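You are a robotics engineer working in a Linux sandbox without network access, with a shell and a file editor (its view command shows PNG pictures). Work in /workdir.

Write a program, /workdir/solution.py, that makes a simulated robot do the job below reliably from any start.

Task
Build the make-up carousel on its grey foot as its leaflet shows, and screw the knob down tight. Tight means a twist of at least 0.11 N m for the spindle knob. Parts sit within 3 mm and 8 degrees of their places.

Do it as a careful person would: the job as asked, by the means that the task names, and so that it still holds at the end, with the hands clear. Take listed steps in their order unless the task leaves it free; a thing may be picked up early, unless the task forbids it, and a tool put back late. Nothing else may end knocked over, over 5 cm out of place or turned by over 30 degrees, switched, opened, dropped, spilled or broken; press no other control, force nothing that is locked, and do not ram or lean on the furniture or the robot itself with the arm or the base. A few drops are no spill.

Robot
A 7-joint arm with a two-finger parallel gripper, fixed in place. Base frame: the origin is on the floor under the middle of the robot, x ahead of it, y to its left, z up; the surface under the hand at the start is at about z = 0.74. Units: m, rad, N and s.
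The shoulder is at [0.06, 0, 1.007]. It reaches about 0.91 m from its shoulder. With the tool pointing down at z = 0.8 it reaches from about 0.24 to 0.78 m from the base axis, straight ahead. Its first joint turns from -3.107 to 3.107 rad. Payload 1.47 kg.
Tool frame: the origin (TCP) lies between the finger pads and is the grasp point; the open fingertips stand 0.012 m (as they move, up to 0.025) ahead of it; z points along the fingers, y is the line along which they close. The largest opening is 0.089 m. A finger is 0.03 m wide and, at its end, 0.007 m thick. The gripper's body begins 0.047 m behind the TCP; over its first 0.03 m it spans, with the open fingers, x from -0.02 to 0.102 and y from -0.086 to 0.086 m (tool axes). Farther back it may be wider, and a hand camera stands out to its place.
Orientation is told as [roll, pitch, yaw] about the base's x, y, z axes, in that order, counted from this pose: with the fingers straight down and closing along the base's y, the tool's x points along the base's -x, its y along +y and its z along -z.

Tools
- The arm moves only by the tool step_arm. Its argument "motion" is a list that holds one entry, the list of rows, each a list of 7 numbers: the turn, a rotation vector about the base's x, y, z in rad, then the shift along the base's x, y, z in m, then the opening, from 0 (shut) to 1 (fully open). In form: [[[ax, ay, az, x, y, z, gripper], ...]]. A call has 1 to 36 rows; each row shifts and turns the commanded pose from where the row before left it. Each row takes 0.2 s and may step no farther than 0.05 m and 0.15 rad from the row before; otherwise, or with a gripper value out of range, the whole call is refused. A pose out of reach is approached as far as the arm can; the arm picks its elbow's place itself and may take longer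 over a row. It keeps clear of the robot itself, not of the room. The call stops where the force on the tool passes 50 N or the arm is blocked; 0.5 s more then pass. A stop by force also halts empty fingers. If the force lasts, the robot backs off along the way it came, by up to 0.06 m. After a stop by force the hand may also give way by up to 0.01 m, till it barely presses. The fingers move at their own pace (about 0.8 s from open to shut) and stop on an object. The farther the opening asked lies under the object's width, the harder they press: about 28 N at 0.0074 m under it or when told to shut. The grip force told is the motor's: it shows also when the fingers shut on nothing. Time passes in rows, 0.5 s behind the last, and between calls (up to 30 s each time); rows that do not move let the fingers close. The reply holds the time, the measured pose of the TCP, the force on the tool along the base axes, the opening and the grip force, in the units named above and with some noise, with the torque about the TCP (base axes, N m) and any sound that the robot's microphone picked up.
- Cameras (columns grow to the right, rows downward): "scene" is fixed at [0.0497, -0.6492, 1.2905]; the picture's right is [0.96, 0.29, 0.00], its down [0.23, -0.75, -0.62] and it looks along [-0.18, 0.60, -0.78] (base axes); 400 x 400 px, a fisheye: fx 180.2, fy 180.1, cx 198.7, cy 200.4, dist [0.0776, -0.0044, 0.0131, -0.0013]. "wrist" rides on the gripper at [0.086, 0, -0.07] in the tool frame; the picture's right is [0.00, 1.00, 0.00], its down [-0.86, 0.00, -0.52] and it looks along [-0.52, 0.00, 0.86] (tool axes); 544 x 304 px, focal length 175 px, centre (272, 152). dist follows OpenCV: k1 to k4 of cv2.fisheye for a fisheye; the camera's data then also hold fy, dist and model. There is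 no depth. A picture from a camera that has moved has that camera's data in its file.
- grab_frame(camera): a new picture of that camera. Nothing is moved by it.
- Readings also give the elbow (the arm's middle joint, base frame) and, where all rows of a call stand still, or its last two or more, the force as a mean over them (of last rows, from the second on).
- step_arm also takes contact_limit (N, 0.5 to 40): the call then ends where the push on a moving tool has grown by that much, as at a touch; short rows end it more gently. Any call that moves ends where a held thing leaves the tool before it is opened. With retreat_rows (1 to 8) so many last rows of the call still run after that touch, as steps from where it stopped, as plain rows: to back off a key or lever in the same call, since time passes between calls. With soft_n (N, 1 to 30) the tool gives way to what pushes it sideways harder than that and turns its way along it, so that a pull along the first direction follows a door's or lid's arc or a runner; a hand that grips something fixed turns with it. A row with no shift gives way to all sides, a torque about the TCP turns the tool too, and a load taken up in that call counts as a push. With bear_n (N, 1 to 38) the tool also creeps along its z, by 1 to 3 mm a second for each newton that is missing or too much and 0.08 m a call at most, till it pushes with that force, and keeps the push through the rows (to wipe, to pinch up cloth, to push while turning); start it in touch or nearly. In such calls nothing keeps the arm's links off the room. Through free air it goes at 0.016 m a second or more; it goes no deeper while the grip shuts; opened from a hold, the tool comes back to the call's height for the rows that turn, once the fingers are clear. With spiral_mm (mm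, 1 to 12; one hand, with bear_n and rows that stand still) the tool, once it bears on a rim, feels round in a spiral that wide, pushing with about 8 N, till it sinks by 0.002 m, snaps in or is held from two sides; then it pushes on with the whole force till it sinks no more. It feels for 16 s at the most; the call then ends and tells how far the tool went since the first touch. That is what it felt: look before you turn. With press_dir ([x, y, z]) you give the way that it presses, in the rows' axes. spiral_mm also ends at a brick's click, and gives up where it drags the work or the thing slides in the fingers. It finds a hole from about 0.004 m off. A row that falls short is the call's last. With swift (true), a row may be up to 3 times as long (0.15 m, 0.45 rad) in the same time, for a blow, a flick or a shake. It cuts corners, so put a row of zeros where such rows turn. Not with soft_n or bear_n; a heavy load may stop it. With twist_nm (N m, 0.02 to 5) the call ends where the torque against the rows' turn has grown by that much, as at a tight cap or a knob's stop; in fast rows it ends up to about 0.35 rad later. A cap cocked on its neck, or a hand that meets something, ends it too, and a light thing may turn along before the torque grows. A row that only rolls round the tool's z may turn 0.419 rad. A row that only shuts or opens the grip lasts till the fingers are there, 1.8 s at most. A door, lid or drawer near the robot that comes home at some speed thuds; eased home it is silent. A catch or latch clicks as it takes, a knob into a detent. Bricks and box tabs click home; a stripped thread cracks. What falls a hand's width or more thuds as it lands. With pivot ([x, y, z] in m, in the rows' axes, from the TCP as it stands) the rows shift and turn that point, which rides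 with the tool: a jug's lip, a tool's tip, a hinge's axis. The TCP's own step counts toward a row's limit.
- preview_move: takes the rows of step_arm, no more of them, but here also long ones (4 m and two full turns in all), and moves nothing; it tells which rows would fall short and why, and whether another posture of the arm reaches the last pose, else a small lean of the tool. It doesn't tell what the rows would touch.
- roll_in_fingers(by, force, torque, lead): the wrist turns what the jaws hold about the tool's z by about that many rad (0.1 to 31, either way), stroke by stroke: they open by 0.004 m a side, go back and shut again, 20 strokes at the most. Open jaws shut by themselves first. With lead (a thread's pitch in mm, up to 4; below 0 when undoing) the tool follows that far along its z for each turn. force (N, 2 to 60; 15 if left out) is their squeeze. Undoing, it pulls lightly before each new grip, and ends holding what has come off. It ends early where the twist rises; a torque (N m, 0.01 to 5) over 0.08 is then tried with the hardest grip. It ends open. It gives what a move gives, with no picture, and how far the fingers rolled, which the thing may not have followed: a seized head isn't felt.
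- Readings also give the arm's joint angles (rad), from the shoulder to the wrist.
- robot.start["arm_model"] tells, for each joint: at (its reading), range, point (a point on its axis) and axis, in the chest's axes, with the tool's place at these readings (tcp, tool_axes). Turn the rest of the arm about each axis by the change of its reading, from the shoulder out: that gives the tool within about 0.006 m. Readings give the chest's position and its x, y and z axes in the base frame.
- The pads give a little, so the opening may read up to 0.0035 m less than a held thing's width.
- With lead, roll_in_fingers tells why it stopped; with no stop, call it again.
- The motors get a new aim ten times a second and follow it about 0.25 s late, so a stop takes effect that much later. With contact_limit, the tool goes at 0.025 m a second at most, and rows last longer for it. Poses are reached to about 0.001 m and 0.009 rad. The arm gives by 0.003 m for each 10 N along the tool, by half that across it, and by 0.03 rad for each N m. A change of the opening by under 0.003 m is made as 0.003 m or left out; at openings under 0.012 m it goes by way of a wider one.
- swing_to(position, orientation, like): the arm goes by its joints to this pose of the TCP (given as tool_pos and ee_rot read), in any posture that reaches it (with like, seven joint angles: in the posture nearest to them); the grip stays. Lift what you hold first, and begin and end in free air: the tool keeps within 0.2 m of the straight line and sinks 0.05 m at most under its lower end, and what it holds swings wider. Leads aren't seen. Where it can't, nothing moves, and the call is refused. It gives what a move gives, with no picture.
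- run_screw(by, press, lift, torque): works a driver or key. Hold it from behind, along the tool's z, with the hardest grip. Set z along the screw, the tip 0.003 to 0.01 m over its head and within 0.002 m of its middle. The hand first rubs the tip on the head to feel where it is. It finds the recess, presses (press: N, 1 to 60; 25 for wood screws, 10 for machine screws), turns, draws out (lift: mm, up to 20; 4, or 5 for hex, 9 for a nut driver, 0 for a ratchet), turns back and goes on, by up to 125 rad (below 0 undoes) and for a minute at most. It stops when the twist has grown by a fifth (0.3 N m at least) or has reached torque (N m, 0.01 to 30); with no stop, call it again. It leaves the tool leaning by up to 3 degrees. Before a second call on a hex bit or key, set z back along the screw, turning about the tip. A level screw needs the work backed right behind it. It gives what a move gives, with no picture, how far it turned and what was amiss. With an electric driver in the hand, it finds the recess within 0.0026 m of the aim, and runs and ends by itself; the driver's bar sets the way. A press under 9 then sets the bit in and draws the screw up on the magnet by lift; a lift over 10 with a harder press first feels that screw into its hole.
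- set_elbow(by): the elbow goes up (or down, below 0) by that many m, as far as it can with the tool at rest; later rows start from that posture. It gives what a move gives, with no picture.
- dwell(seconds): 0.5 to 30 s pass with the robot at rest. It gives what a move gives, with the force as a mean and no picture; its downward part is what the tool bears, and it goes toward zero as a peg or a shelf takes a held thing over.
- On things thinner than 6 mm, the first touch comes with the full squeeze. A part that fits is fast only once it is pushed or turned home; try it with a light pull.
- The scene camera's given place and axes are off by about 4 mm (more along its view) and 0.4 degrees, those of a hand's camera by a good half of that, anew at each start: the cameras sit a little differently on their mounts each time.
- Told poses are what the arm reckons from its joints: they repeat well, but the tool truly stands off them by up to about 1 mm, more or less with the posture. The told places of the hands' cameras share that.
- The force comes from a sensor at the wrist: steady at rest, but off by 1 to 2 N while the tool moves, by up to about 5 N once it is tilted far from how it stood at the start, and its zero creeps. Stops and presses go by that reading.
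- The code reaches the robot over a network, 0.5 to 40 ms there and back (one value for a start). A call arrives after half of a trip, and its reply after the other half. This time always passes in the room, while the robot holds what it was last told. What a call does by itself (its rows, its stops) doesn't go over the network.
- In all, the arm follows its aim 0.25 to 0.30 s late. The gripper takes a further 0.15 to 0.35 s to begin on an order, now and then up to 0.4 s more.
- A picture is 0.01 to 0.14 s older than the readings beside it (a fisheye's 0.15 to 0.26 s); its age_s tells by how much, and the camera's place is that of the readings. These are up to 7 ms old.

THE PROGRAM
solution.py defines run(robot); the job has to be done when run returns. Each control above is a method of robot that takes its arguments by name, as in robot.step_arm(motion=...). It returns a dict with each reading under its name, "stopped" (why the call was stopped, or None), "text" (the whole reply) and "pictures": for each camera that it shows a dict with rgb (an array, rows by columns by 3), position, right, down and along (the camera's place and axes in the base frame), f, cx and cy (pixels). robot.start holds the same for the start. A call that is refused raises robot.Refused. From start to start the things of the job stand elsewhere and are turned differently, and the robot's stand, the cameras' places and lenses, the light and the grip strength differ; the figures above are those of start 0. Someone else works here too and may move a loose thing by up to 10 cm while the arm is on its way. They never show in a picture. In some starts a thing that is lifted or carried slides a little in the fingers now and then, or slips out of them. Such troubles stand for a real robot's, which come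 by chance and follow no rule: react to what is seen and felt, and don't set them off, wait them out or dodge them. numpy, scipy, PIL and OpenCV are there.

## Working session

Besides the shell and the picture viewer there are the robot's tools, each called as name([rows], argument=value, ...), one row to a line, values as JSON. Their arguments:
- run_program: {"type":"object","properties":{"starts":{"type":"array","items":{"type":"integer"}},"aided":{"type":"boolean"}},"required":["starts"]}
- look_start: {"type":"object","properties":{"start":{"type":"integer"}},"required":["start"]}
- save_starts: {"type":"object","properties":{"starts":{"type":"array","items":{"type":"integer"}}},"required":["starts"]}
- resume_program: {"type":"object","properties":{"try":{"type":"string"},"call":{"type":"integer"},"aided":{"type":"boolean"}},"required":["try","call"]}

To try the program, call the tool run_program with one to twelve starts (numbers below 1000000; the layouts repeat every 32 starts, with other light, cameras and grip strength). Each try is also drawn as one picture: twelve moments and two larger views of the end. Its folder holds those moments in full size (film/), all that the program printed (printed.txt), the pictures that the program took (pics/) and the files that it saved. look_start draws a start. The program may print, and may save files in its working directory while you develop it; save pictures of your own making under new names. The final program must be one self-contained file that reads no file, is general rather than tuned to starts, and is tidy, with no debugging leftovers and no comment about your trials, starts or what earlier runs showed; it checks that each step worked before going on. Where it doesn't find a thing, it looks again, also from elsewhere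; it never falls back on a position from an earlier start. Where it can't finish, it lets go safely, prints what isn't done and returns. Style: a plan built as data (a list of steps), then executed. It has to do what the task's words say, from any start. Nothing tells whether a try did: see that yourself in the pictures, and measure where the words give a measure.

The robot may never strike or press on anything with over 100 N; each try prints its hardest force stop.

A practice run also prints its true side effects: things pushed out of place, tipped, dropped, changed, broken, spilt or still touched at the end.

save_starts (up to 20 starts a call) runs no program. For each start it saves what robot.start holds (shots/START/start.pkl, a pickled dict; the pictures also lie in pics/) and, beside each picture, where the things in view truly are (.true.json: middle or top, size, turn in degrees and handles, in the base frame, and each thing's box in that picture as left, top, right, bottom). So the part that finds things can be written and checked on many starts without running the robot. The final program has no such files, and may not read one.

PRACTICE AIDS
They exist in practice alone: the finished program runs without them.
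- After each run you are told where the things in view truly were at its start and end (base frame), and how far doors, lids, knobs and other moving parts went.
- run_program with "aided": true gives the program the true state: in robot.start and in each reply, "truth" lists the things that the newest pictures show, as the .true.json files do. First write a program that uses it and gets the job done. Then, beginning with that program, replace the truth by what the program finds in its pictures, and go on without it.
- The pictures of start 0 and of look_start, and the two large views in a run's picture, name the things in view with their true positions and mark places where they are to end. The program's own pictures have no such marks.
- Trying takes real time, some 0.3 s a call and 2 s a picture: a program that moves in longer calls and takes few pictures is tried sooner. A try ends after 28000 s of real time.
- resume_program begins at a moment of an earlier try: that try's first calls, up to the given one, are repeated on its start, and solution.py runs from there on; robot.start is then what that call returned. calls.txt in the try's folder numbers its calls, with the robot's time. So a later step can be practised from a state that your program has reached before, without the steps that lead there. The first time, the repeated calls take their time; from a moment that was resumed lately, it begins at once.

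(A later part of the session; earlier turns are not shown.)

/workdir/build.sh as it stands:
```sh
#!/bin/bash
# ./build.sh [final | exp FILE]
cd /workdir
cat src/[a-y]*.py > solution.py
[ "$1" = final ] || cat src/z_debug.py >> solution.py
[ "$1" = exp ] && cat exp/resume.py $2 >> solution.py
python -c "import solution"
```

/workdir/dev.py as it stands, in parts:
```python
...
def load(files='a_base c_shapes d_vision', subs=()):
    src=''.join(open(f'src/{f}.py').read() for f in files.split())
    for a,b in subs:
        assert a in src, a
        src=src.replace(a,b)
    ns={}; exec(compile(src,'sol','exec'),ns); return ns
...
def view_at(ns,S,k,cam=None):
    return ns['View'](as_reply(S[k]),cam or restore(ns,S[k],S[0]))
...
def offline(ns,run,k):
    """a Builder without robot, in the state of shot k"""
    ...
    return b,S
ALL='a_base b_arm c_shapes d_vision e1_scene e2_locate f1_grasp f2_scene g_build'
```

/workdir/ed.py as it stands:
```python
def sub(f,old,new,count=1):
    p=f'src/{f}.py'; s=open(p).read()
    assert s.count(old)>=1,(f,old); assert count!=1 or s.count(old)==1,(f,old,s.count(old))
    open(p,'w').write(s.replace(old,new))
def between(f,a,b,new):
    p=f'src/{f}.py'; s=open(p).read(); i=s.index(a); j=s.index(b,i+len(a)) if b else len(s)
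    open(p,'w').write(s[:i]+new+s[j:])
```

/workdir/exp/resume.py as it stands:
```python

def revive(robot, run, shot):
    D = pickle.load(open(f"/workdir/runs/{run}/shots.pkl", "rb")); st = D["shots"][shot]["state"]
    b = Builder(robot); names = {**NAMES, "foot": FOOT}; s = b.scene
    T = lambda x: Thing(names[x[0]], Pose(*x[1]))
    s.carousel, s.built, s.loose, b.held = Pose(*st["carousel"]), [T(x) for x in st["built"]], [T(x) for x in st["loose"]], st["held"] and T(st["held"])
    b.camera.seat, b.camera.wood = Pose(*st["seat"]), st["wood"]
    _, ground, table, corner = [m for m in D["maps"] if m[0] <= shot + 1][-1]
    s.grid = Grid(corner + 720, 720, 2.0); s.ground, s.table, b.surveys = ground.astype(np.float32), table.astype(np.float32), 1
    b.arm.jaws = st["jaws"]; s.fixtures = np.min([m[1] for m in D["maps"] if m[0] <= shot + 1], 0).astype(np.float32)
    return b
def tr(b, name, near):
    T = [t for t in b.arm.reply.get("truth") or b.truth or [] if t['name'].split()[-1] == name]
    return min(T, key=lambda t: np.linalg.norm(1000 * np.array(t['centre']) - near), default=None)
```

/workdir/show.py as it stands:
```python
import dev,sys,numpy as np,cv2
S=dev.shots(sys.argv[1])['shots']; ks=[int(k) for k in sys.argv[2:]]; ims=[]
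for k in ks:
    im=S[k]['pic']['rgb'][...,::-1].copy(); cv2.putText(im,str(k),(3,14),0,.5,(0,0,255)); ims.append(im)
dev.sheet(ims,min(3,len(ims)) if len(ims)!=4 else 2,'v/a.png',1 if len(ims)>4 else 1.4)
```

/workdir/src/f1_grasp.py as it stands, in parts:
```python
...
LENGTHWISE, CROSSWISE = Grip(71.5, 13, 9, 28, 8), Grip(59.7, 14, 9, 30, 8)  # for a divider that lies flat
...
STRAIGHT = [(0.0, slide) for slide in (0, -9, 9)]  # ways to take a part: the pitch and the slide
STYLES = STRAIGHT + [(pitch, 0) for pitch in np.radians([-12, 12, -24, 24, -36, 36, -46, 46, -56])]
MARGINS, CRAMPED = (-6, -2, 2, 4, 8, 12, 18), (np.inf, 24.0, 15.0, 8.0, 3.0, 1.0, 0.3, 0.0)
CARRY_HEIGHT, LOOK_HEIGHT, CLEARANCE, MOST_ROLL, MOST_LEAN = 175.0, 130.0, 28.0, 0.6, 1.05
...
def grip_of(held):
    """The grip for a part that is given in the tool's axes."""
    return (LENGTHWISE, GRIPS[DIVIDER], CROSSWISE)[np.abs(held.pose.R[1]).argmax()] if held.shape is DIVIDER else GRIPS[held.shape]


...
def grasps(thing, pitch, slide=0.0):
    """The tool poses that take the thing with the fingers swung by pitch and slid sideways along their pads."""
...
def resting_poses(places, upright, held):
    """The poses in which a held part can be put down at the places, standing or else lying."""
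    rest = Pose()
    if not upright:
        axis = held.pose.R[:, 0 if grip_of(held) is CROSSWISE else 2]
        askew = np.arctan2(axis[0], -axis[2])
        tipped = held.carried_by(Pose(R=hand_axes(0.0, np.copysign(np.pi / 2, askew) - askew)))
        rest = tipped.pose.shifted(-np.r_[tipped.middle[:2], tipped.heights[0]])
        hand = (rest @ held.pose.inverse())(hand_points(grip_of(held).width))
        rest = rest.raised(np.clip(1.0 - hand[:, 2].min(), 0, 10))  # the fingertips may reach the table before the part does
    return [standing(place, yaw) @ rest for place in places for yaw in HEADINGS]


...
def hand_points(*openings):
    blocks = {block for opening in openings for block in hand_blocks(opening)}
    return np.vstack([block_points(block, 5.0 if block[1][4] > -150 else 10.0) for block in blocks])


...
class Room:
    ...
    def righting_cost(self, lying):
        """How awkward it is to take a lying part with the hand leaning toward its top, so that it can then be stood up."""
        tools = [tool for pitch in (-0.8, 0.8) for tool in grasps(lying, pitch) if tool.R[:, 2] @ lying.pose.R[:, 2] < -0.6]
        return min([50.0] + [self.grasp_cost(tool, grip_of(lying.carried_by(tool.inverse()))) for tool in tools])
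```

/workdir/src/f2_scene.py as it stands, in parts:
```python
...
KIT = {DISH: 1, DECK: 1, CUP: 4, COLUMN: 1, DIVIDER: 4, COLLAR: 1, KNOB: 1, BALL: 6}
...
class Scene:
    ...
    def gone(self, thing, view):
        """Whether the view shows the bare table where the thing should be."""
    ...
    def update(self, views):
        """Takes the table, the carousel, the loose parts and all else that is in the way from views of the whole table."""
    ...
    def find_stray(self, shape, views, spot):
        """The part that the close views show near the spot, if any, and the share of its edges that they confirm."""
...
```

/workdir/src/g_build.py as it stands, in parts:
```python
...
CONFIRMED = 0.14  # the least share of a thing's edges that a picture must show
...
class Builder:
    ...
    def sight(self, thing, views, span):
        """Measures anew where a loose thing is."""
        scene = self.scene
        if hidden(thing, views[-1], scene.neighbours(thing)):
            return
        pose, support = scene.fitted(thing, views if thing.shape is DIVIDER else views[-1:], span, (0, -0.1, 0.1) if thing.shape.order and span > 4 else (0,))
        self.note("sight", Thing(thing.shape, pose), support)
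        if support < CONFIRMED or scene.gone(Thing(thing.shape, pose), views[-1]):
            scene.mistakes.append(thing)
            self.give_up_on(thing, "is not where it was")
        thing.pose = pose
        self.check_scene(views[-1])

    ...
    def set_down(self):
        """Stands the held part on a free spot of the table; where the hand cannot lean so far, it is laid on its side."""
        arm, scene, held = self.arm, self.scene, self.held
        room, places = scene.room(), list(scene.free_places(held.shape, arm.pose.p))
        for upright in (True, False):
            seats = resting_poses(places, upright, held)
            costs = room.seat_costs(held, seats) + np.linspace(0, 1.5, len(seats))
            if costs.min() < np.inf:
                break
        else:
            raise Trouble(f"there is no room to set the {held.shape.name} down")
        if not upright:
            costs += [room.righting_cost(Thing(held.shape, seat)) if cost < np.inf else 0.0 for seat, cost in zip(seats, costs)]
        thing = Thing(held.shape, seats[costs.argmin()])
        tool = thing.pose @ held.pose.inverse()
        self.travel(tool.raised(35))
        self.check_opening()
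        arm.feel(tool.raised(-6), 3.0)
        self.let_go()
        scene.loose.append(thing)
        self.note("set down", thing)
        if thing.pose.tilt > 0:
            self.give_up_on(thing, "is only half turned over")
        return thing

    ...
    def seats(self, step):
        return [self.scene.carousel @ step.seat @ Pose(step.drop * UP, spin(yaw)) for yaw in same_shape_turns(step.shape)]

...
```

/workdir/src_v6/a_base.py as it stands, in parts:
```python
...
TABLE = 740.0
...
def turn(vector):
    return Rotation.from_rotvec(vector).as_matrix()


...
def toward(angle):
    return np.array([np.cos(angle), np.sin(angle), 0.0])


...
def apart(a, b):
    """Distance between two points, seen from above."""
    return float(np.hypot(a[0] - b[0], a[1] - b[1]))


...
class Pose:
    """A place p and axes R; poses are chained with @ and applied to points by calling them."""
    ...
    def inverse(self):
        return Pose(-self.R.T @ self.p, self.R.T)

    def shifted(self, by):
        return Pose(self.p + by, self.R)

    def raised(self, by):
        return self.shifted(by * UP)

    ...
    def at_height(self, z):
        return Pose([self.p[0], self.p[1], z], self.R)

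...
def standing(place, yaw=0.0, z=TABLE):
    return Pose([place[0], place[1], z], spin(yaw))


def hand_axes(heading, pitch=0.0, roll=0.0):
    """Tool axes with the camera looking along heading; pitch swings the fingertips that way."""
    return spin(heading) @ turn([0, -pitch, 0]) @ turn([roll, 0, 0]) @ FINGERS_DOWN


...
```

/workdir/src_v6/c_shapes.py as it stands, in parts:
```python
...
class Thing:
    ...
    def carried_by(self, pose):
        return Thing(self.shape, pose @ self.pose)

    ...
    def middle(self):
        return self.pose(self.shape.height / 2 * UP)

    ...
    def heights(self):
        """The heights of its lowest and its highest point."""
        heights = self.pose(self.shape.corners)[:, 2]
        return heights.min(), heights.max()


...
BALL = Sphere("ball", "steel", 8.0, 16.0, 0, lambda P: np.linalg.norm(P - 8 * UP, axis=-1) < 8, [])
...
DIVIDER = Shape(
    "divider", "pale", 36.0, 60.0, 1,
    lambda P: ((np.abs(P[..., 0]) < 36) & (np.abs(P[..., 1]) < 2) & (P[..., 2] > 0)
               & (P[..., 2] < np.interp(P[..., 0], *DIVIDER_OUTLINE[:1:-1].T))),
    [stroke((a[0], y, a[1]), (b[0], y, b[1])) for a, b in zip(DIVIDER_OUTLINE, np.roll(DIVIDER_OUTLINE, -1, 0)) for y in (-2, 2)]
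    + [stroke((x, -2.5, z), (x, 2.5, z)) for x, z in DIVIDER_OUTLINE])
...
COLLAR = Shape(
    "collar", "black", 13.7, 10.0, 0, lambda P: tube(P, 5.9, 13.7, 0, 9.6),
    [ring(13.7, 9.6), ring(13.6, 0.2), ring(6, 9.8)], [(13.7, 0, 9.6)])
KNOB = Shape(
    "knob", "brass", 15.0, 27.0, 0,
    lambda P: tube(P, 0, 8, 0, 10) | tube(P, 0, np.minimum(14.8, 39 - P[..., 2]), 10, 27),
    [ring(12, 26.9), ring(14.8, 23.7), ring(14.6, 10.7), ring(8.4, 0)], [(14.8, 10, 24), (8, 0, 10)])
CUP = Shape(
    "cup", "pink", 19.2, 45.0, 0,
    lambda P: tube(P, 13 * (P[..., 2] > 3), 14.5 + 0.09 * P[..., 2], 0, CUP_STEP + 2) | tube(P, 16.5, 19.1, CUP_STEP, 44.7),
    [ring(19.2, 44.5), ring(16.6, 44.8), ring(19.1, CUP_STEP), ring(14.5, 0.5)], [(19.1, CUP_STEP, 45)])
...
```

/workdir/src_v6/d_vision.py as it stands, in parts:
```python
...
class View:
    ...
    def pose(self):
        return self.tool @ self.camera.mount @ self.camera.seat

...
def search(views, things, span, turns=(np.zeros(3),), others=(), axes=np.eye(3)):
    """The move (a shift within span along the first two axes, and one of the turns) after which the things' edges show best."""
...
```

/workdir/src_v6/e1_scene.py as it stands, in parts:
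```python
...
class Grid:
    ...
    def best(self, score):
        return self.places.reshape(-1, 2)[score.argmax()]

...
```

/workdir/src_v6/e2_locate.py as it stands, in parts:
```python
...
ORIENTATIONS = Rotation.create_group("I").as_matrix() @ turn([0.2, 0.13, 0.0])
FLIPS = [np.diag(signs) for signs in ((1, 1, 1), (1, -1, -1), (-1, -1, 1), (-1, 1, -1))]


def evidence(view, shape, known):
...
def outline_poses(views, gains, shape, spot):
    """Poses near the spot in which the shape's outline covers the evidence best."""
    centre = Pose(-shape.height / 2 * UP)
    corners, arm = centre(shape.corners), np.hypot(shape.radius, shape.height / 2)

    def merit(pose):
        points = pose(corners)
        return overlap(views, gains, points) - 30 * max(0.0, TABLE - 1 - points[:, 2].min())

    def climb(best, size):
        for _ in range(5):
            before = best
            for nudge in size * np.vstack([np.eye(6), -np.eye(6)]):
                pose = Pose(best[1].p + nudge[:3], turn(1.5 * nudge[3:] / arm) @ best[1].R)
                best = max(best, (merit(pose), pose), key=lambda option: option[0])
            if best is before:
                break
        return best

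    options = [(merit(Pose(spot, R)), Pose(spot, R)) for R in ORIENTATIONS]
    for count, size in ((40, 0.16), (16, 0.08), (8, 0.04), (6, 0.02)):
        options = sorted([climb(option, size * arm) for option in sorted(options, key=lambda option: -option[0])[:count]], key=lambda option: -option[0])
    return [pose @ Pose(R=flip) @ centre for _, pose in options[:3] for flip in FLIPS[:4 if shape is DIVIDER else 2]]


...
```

```bash
cd /workdir && cat > t43.py <<'EOF'
import dev,numpy as np,cv2,sys,time,re,glob
ns=dev.load(dev.ALL); globals().update({k:v for k,v in ns.items() if not k.startswith('__')})
np.set_printoptions(suppress=True,precision=0,linewidth=200)
N={s.name:s for s in KIT}
for run in sys.argv[1:]:
  for f in sorted(glob.glob(f'runs/{run}*/log.txt')):
    D=None
    for l in open(f):
        m=re.search(r'#(\d+) c\d+\] stray (knob|cup|collar) .*\] ([\d.]+) \[(.*?)\] \| err \[(.*?)\] mytilt (\d+) yaw (\S+) tilt (\d+)',l)
        if not m or np.linalg.norm(np.array(m[5].split(),float))>15 or (abs(int(m[6])-int(m[8]))<8 and float(m[3])>0.36): continue
        k=int(m[1]); b,S=dev.offline(ns,f[5:-8],k); s=b.scene
        V=[dev.view_at(ns,S,j,b.camera) for j in range(k-2,k+1) if S[j]['tag'][1]=='look_round']
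        t0=time.time(); t,sup=s.find_stray(N[m[2]],V,np.array(m[4].split(),float))
        print(f[5:-8],k,m[2],'was',m[3],m[6],'true',m[8],'now %.2f %.0f'%(sup,np.degrees(t.pose.tilt)),'%.0fs'%(time.time()-t0))
EOF
python t43.py 045 041 040 039; python show.py 045_start226 153 154 158 159 160 173
```

```text
045_start226 160 knob was 0.27 65 true 90 now 0.28 68 1s
045_start226 187 knob was 0.26 157 true 90 now 0.29 161 1s
045_start226 207 knob was 0.26 80 true 90 now 0.22 112 1s
045_start226 213 knob was 0.33 90 true 90 now 0.37 91 1s
041_start1 419 knob was 0.34 18 true 0 now 0.34 17 1s
041_start9 402 knob was 0.30 74 true 180 now 0.30 74 1s
```

View /workdir/v/a.png

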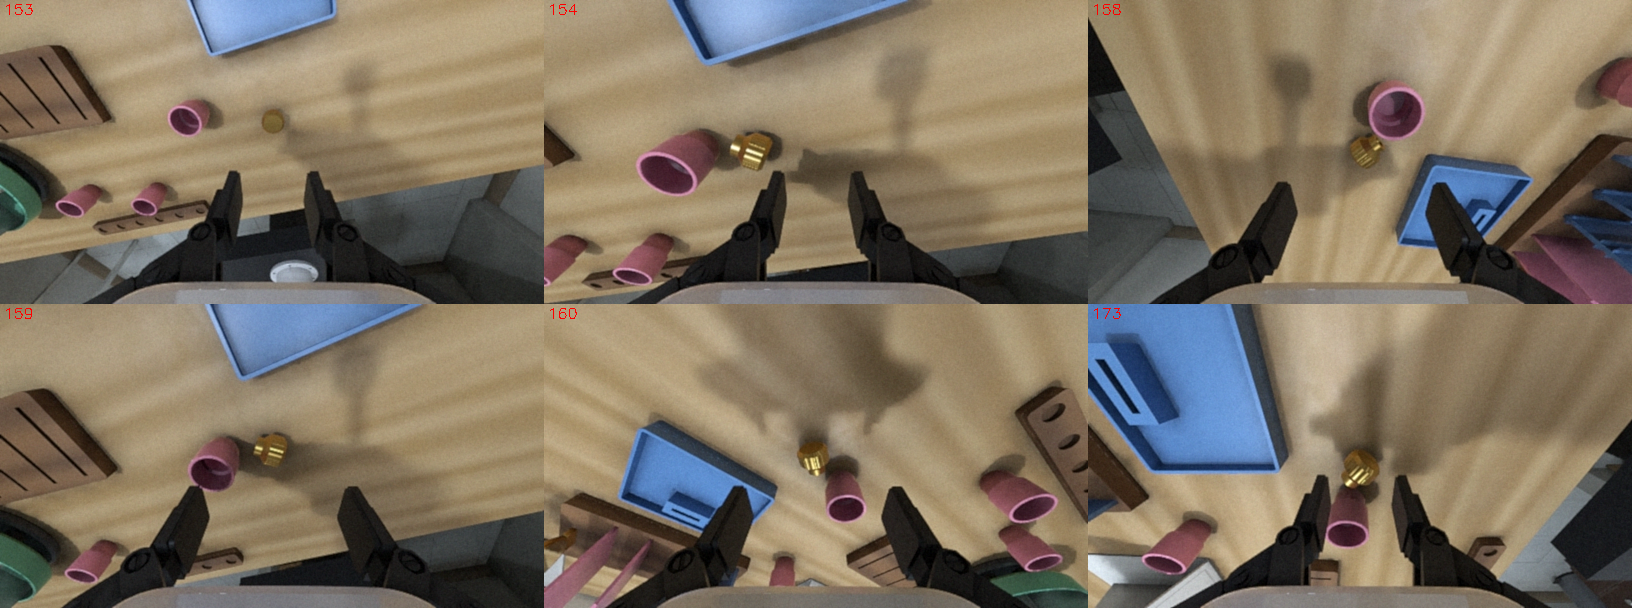

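```bash
cd /workdir && cat > e.py <<'EOF'
from ed import *
sub('e2_locate','''    return [pose @ Pose(R=flip) @ centre for _, pose in options[:3] for flip in FLIPS[:4 if shape is DIVIDER else 2]]
''','''    poses = [pose @ Pose(R=flip) for _, pose in options[:3] for flip in FLIPS[:4 if shape is DIVIDER else 2]]
    if shape in (KNOB, CUP, COLLAR):  # their outlines are nearly the same from all sides
        poses += [Pose(poses[0].p, R) for R in AT_REST]
    return [pose @ centre for pose in poses]
''')
sub('e2_locate','''(-1, 1, -1))]
''','''(-1, 1, -1))]
AT_REST = FLIPS[:2] + [turn(np.pi / 2 * toward(k * np.pi / 6)) for k in range(12)]
''')
sub('e2_locate','"""Poses near the spot in which the shape\'s outline covers the evidence best."""','"""Poses near the spot in which the shape\'s outline covers the evidence well."""')
sub('g_build','''        if support < CONFIRMED or scene.gone(Thing(thing.shape, pose), views[-1]):
''','''        doubts = sum(other.shape is thing.shape and apart(other.middle, thing.middle) < 15 for other in scene.mistakes)
        least = CONFIRMED + 0.13 * 0.6 ** doubts * (len(views) > 1 and thing.shape not in (BALL, DIVIDER))  # a toppled part fits a little
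        if support < least or scene.gone(Thing(thing.shape, pose), views[-1]):
''')
between('f1_grasp','    rest = Pose()\n','    return [standing(place, yaw) @ rest','''    rest, shape = Pose(), held.shape
    if not upright:
        axis = held.pose.R[:, 0 if grip_of(held) is CROSSWISE else 2]
        askew = np.arctan2(axis[0], -axis[2])
        tipped = held.carried_by(Pose(R=hand_axes(0.0, np.copysign(np.pi / 2, askew) - askew)))
        rest = tipped.pose.shifted(-np.r_[tipped.middle[:2], tipped.heights[0]])
    hand = (rest @ held.pose.inverse())(hand_points(grip_of(held).width))
    fall = 2.0 if upright and shape.height > shape.radius else 12.0  # allowed where the fingertips reach the table first
    rest = rest.raised(np.clip(1.0 - hand[:, 2].min(), 0, fall))
''')
sub('f1_grasp','''STYLES = STRAIGHT + [(pitch, 0) for pitch in np.radians([-12, 12, -24, 24, -36, 36, -46, 46, -56])]
''','''STYLES = STRAIGHT + [(pitch, 0) for pitch in np.radians([-12, 12, -24, 24, -36, 36, -46, 46, -56])] + [(0.8, 8), (-0.8, -8)]
''')
sub('f1_grasp','''tools = [tool for pitch in (-0.8, 0.8) for tool in grasps(lying, pitch) if''','''tools = [tool for pitch in (-0.8, 0.8) for tool in grasps(lying, pitch) if''')
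sub('g_build','''        thing = Thing(held.shape, seats[costs.argmin()])
        tool = thing.pose @ held.pose.inverse()
''','''        seat = seats[costs.argmin()]
        thing, tool = Thing(held.shape, seat.at_height(TABLE) if upright else seat), seat @ held.pose.inverse()
''')
EOF
python e.py && ./build.sh && python t43.py 045 041 040 039; python t38.py 045_start226:236; python t39.py 045_start226:236
```

```text
045_start226 160 knob was 0.27 65 true 90 now 0.43 92 1s
045_start226 187 knob was 0.26 157 true 90 now 0.29 161 3s
045_start226 207 knob was 0.26 80 true 90 now 0.27 89 3s
045_start226 213 knob was 0.33 90 true 90 now 0.37 91 3s
041_start1 419 knob was 0.34 18 true 0 now 0.54 0 1s
041_start9 402 knob was 0.30 74 true 180 now 0.52 179 1s
045_start226:236 knob [500. -62. 755.] tilt 93 [[-100.0, 2.0, -0.0], [0.0, 5.0, -100.0], [-2.0, -100.0, -5.0]]
  pitch -36 w 29 cost 0.4 low 6.8 at [-15.  15.  25.] fr 0.7 hr -2.5| lean 0.99 low -27.2 at [102. -22. -62.] allowed 42 rest inf
  pitch 36 w 29 cost 0.1 low 6.8 at [15. 15. 25.] fr 0.7 hr 0.7| lean 0.99 low -2.1 at [-15.  15.  25.] allowed 40 rest inf
  pitch -46 w 29 cost 0.7 low 6.8 at [-15.  15.  25.] fr 0.8 hr -2.6| lean 0.81 low -5.5 at [102. -22. -62.] allowed 51 rest inf
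  pitch 46 w 29 cost 0.4 low 4.5 at [102. -22. -62.] fr 0.8 hr 0.6| lean 0.81 low -1.7 at [-15.  15.  25.] allowed 46 rest inf
  pitch -56 w 29 cost 0.8 low 6.8 at [-15.  15.  25.] fr 0.8 hr -2.6| lean 0.64 low -0.8 at [15. 15. 25.] allowed 55 rest inf
  pitch 45 w 29 cost inf low -0.9 at [102. -22. -62.] fr 0.8 hr 0.6| lean 0.82 low 2.1 at [-15.  15.  25.] allowed 47 rest 0.4
  pitch -45 w 29 cost 0.7 low 1.1 at [-15.  15.  25.] fr 0.8 hr -2.6| lean 0.82 low -0.1 at [102. -22. -62.] allowed 52 rest inf
045_start226:236 knob [500. -62. 755.] tilt 93 way 2.5 3s up 0 0.0 [ 438. -226.  755.] top 1 next 2.1 lean 44
```

```bash
cd /workdir && ls && wc -l src/* && cat build.sh
```

```text
build.sh
data
dev.py
dl.sh
e.py
e0.pkl
e1.py
e2.py
e3.py
ed.py
exp
geo.py
geo2.py
lib0.py
mk.sh
pics
runs
shots
show.py
solution.py
src
src_v1
src_v2
src_v3
src_v4
src_v5
src_v6
start0
summ.py
t1.py
t10.py
t11.py
t12.py
t13.py
t14.py
t15.py
t16.py
t17.py
t18.py
t19.py
t2.py
t20.py
t21.py
t22.py
t23.py
t24.py
t25.py
t26.py
t27.py
t28.py
t29.py
t3.py
t30.py
t31.py
t32.py
t33.py
t34.py
t35.py
t36.py
t37.py
t38.py
t39.py
t4.py
t40.py
t41.py
t42.py
t43.py
t5.py
t6.py
t7.py
t8.py
t9.py
v
   121 src/a_base.py
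   140 src/b_arm.py
   181 src/c_shapes.py
   311 src/d_vision.py
   116 src/e1_scene.py
    96 src/e2_locate.py
   155 src/f1_grasp.py
   245 src/f2_scene.py
   662 src/g_build.py
    78 src/z_debug.py
  2105 total
#!/bin/bash
# ./build.sh [final | exp FILE]
cd /workdir
cat src/[a-y]*.py > solution.py
[ "$1" = final ] || cat src/z_debug.py >> solution.py
[ "$1" = exp ] && cat exp/resume.py $2 >> solution.py
python -c "import solution"
```

```bash
cd /workdir && cat src/a_base.py src/b_arm.py
```

```text
from contextlib import suppress
from dataclasses import dataclass
from functools import lru_cache, partial
from itertools import islice
from typing import Callable, NamedTuple

import cv2
import numpy as np
from scipy import ndimage
from scipy.spatial.transform import Rotation

# Lengths are in millimetres and angles in radians, except in the calls to the robot.
TABLE = 740.0
SHOULDER = np.array([60.0, 0.0, 1007.0])
UP = np.array([0.0, 0.0, 1.0])
FINGERS_DOWN = np.diag([-1.0, 1.0, -1.0])
FULL_OPENING = 89.0


class Trouble(Exception):
    """A step did not go as planned."""


def wrap(angle, period=2 * np.pi):
    return (angle + period / 2) % period - period / 2


def unit(vector):
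    return vector / np.linalg.norm(vector, axis=-1, keepdims=True)


def turn(vector):
    return Rotation.from_rotvec(vector).as_matrix()


def turn_vector(matrix):
    return Rotation.from_matrix(matrix).as_rotvec()


def spin(angle):
    c, s = np.cos(angle), np.sin(angle)
    return np.array([[c, -s, 0.0], [s, c, 0.0], [0.0, 0.0, 1.0]])


def toward(angle):
    return np.array([np.cos(angle), np.sin(angle), 0.0])


def bearing(vector):
    return float(np.arctan2(vector[1], vector[0]))


def apart(a, b):
    """Distance between two points, seen from above."""
    return float(np.hypot(a[0] - b[0], a[1] - b[1]))


def azimuth(point):
    return bearing(np.asarray(point)[:2] - SHOULDER[:2])


def swing_between(a, b):
    """The rotation vector that takes the direction a onto b by the shortest way."""
    axis = np.cross(a, b)
    size = np.linalg.norm(axis)
    return axis * (np.arctan2(size, a @ b) / size if size > 1e-9 else 0.0)


class Pose:
    """A place p and axes R; poses are chained with @ and applied to points by calling them."""

    def __init__(self, p=(0, 0, 0), R=None):
        self.p = np.array(p, float)
        self.R = np.eye(3) if R is None else np.array(R, float)

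    def __matmul__(self, other):
        return Pose(self.p + self.R @ other.p, self.R @ other.R)

    def __call__(self, points):
        return np.asarray(points, float) @ self.R.T + self.p

    def inverse(self):
        return Pose(-self.R.T @ self.p, self.R.T)

    def shifted(self, by):
        return Pose(self.p + by, self.R)

    def raised(self, by):
        return self.shifted(by * UP)

    def between(self, other, share):
        return Pose(self.p + share * (other.p - self.p), turn(share * turn_vector(other.R @ self.R.T)) @ self.R)

    def at_height(self, z):
        return Pose([self.p[0], self.p[1], z], self.R)

    @property
    def yaw(self):
        return bearing(self.R[:, 0])

    @property
    def tilt(self):
        return float(np.arccos(np.clip(self.R[2, 2], -1, 1)))


def standing(place, yaw=0.0, z=TABLE):
    return Pose([place[0], place[1], z], spin(yaw))


def hand_axes(heading, pitch=0.0, roll=0.0):
    """Tool axes with the camera looking along heading; pitch swings the fingertips that way."""
    return spin(heading) @ turn([0, -pitch, 0]) @ turn([roll, 0, 0]) @ FINGERS_DOWN


def heading_and_lean(R):
    lean = swing_between(-UP, R[:, 2])
    return bearing(-(turn(-lean) @ R)[:, 0]), lean


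def tool_pose(reply):
    return Pose(1000 * np.array(reply["tool_pos"]), Rotation.from_euler("xyz", reply["ee_rot"]).as_matrix() @ FINGERS_DOWN)


# ---------------------------------------------------------------- the arm

ROW_SHIFT, ROW_TURN, MOST_ROWS = 45.0, 0.14, 36
UPPER_ARM, FOREARM, FOREARM_KINK, WRIST_OFFSET, HAND_LENGTH = 297.7, 351.2, 0.222, 76.0, 247.0
ARM_REACH, ARM_FOLDED, MOST_FOREARM_ROLL, MOST_HAND_ROLL = 640.0, 100.0, 1.9, 2.95


class Posture:
    """How the arm stands at a tool pose while its elbow is up."""

    def __init__(self, pose):
        along = pose.R[:, 2]
        back = pose.p - HAND_LENGTH * along
        forearm = toward(azimuth(back))
        for _ in range(3):
            self.wrist = back - WRIST_OFFSET * unit(forearm - (forearm @ along) * along)
            distance, side = np.linalg.norm(self.wrist - SHOULDER), azimuth(self.wrist)
            bend = np.arccos(min(1.0, (FOREARM ** 2 + distance ** 2 - UPPER_ARM ** 2) / (2 * FOREARM * distance)))
            dip = bend + FOREARM_KINK - np.arcsin((self.wrist - SHOULDER)[2] / distance)
            forearm = np.cos(dip) * toward(side) - np.sin(dip) * UP
        across = toward(side + np.pi / 2)
        self.forearm_roll = np.arctan2(along @ across, along @ (-np.sin(dip) * toward(side) - np.cos(dip) * UP))
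        self.hand_roll = -bearing(forearm @ pose.R)
        self.spare = min(ARM_REACH - distance, (self.wrist - SHOULDER) @ toward(azimuth(pose.p)) - ARM_FOLDED)

    def allowed(self, spare):
        return self.spare > spare and abs(self.forearm_roll) < MOST_FOREARM_ROLL and abs(self.hand_roll) < MOST_HAND_ROLL


def line(start, goal, stride=ROW_SHIFT):
    """Poses on the straight way from start to goal, one for each row."""
    angle = np.linalg.norm(turn_vector(goal.R @ start.R.T))
    count = int(max(1, np.ceil(np.linalg.norm(goal.p - start.p) / stride), np.ceil(angle / ROW_TURN)))
    return [start.between(goal, (k + 1) / count) for k in range(count)]


def twist(pose, hand_roll=None):
    """The camera's heading against the arm's, from about 0 to 2 pi; the last joint's range ends at both."""
    by_joint = np.pi - (Posture(pose).hand_roll if hand_roll is None else hand_roll)
    return by_joint + wrap(heading_and_lean(pose.R)[0] - azimuth(pose.p) - by_joint)


def polar(radius, side, z, R):
    return Pose(SHOULDER * [1, 1, 0] + radius * toward(side) + z * UP, R)


def arc(start, goal, first_twist):
    """Poses on a way round the shoulder on which the last joint stays within its range."""
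    first, last = [np.r_[apart(pose.p, SHOULDER), azimuth(pose.p), pose.p[2], angle, spin(-azimuth(pose.p)) @ heading_and_lean(pose.R)[1]]
                   for pose, angle in ((start, first_twist), (goal, twist(goal)))]
    poses = [start]
    count = int(1 + max(abs(last - first) / [40, 40 / max(first[0], last[0]), 40, 0.12, 0.12, 0.12, 0.12]))
    for k in range(count):
        radius, side, z, angle, *lean = first + (k + 1) / count * (last - first)
        poses += line(poses[-1], polar(radius, side, z, turn(spin(side) @ lean) @ hand_axes(side + angle)))
    return poses[1:]


def is_passable(way):
    """Whether the arm can follow the poses without a joint coming to its end."""
    postures = [Posture(pose) for pose in way]
    return (all(posture.spare > -6 and abs(posture.forearm_roll) < MOST_FOREARM_ROLL + 0.2 for posture in postures[1:-1])
            and np.abs(np.diff([posture.hand_roll for posture in postures[2:]])).max(initial=0) < np.pi)


class Arm:
    """Moves the tool and keeps track of its commanded pose (aim) and its measured pose."""

    def __init__(self, robot):
        self.robot = robot
        self.note(robot.start)
        self.aim, self.jaws = self.pose, FULL_OPENING

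    def note(self, reply):
        self.reply = reply
        self.pose = tool_pose(reply)
        self.force = np.array(reply.get("mean force", reply["wrist_force"]))
        self.opening = 1000 * reply["opening"]

    @property
    def twist(self):
        return twist(self.aim, self.reply["joint angles"][6])

    def rows(self, poses):
        return [[[*map(float, turn_vector(b.R @ a.R.T)), *map(float, (b.p - a.p) / 1000), self.jaws / FULL_OPENING]
                 for a, b in zip([self.aim, *poses], poses)]]

    def follow(self, poses, **options):
        """Goes through the poses, one a row; tells whether the last one was reached."""
        for first in range(0, len(poses), MOST_ROWS):
            part = poses[first:first + MOST_ROWS]
            self.note(self.robot.step_arm(motion=self.rows(part), **options))
            if "on the row's line" in self.reply["text"]:
                way = part[-1].p - self.aim.p
                self.aim = self.aim.between(part[-1], np.clip((self.pose.p - self.aim.p) @ way / max(way @ way, 1e-9), 0, 1))
                return False
            if self.reply["stopped"] or "out of reach" in self.reply["text"]:
                self.aim = self.pose
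                return False
            self.aim = part[-1]
        return True

    def swing(self, goal):
        """Goes by the joints to the goal, with the elbow up; tells whether the robot agreed to."""
        posture = Posture(goal)
        like = [azimuth(posture.wrist), 0.0, 0.0, 1.9, posture.forearm_roll, 1.2, posture.hand_roll]
        angles = Rotation.from_matrix(goal.R @ FINGERS_DOWN).as_euler("xyz")
        try:
            self.note(self.robot.swing_to(position=(goal.p / 1000).tolist(), orientation=angles.tolist(), like=list(map(float, like))))
        except self.robot.Refused:
            return False
        self.aim = self.pose
        return not self.reply["stopped"]

    def straighten(self):
        """Brings the elbow back up where it has drifted aside; for free air only."""
        if abs(self.reply["joint angles"][2]) > 0.45:
            self.swing(self.aim)

    def go(self, poses, slack=0.0):
        """A move through free air, which may fall short by slack; what the arm then reads corrects the aim a little."""
        if not self.follow(poses + poses[-1:] * 2) and (self.reply["stopped"] or np.linalg.norm(self.pose.p - poses[-1].p) > slack):
            raise Trouble(self.reply["stopped"] or "a pose was out of reach")
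        self.aim = self.aim.between(self.pose, 0.4)

    def go_straight(self, goal, stride=ROW_SHIFT):
        self.go(line(self.aim, goal, stride))

    def feel(self, goal, limit, stride=2.0):
        """A slow, straight move that ends at a touch; tells whether the goal was reached."""
        return self.follow(line(self.aim, goal, stride), contact_limit=limit)

    def rest(self):
        self.follow([self.aim] * 3)

    def set_jaws(self, opening):
        self.jaws = float(opening)
        self.rest()
```

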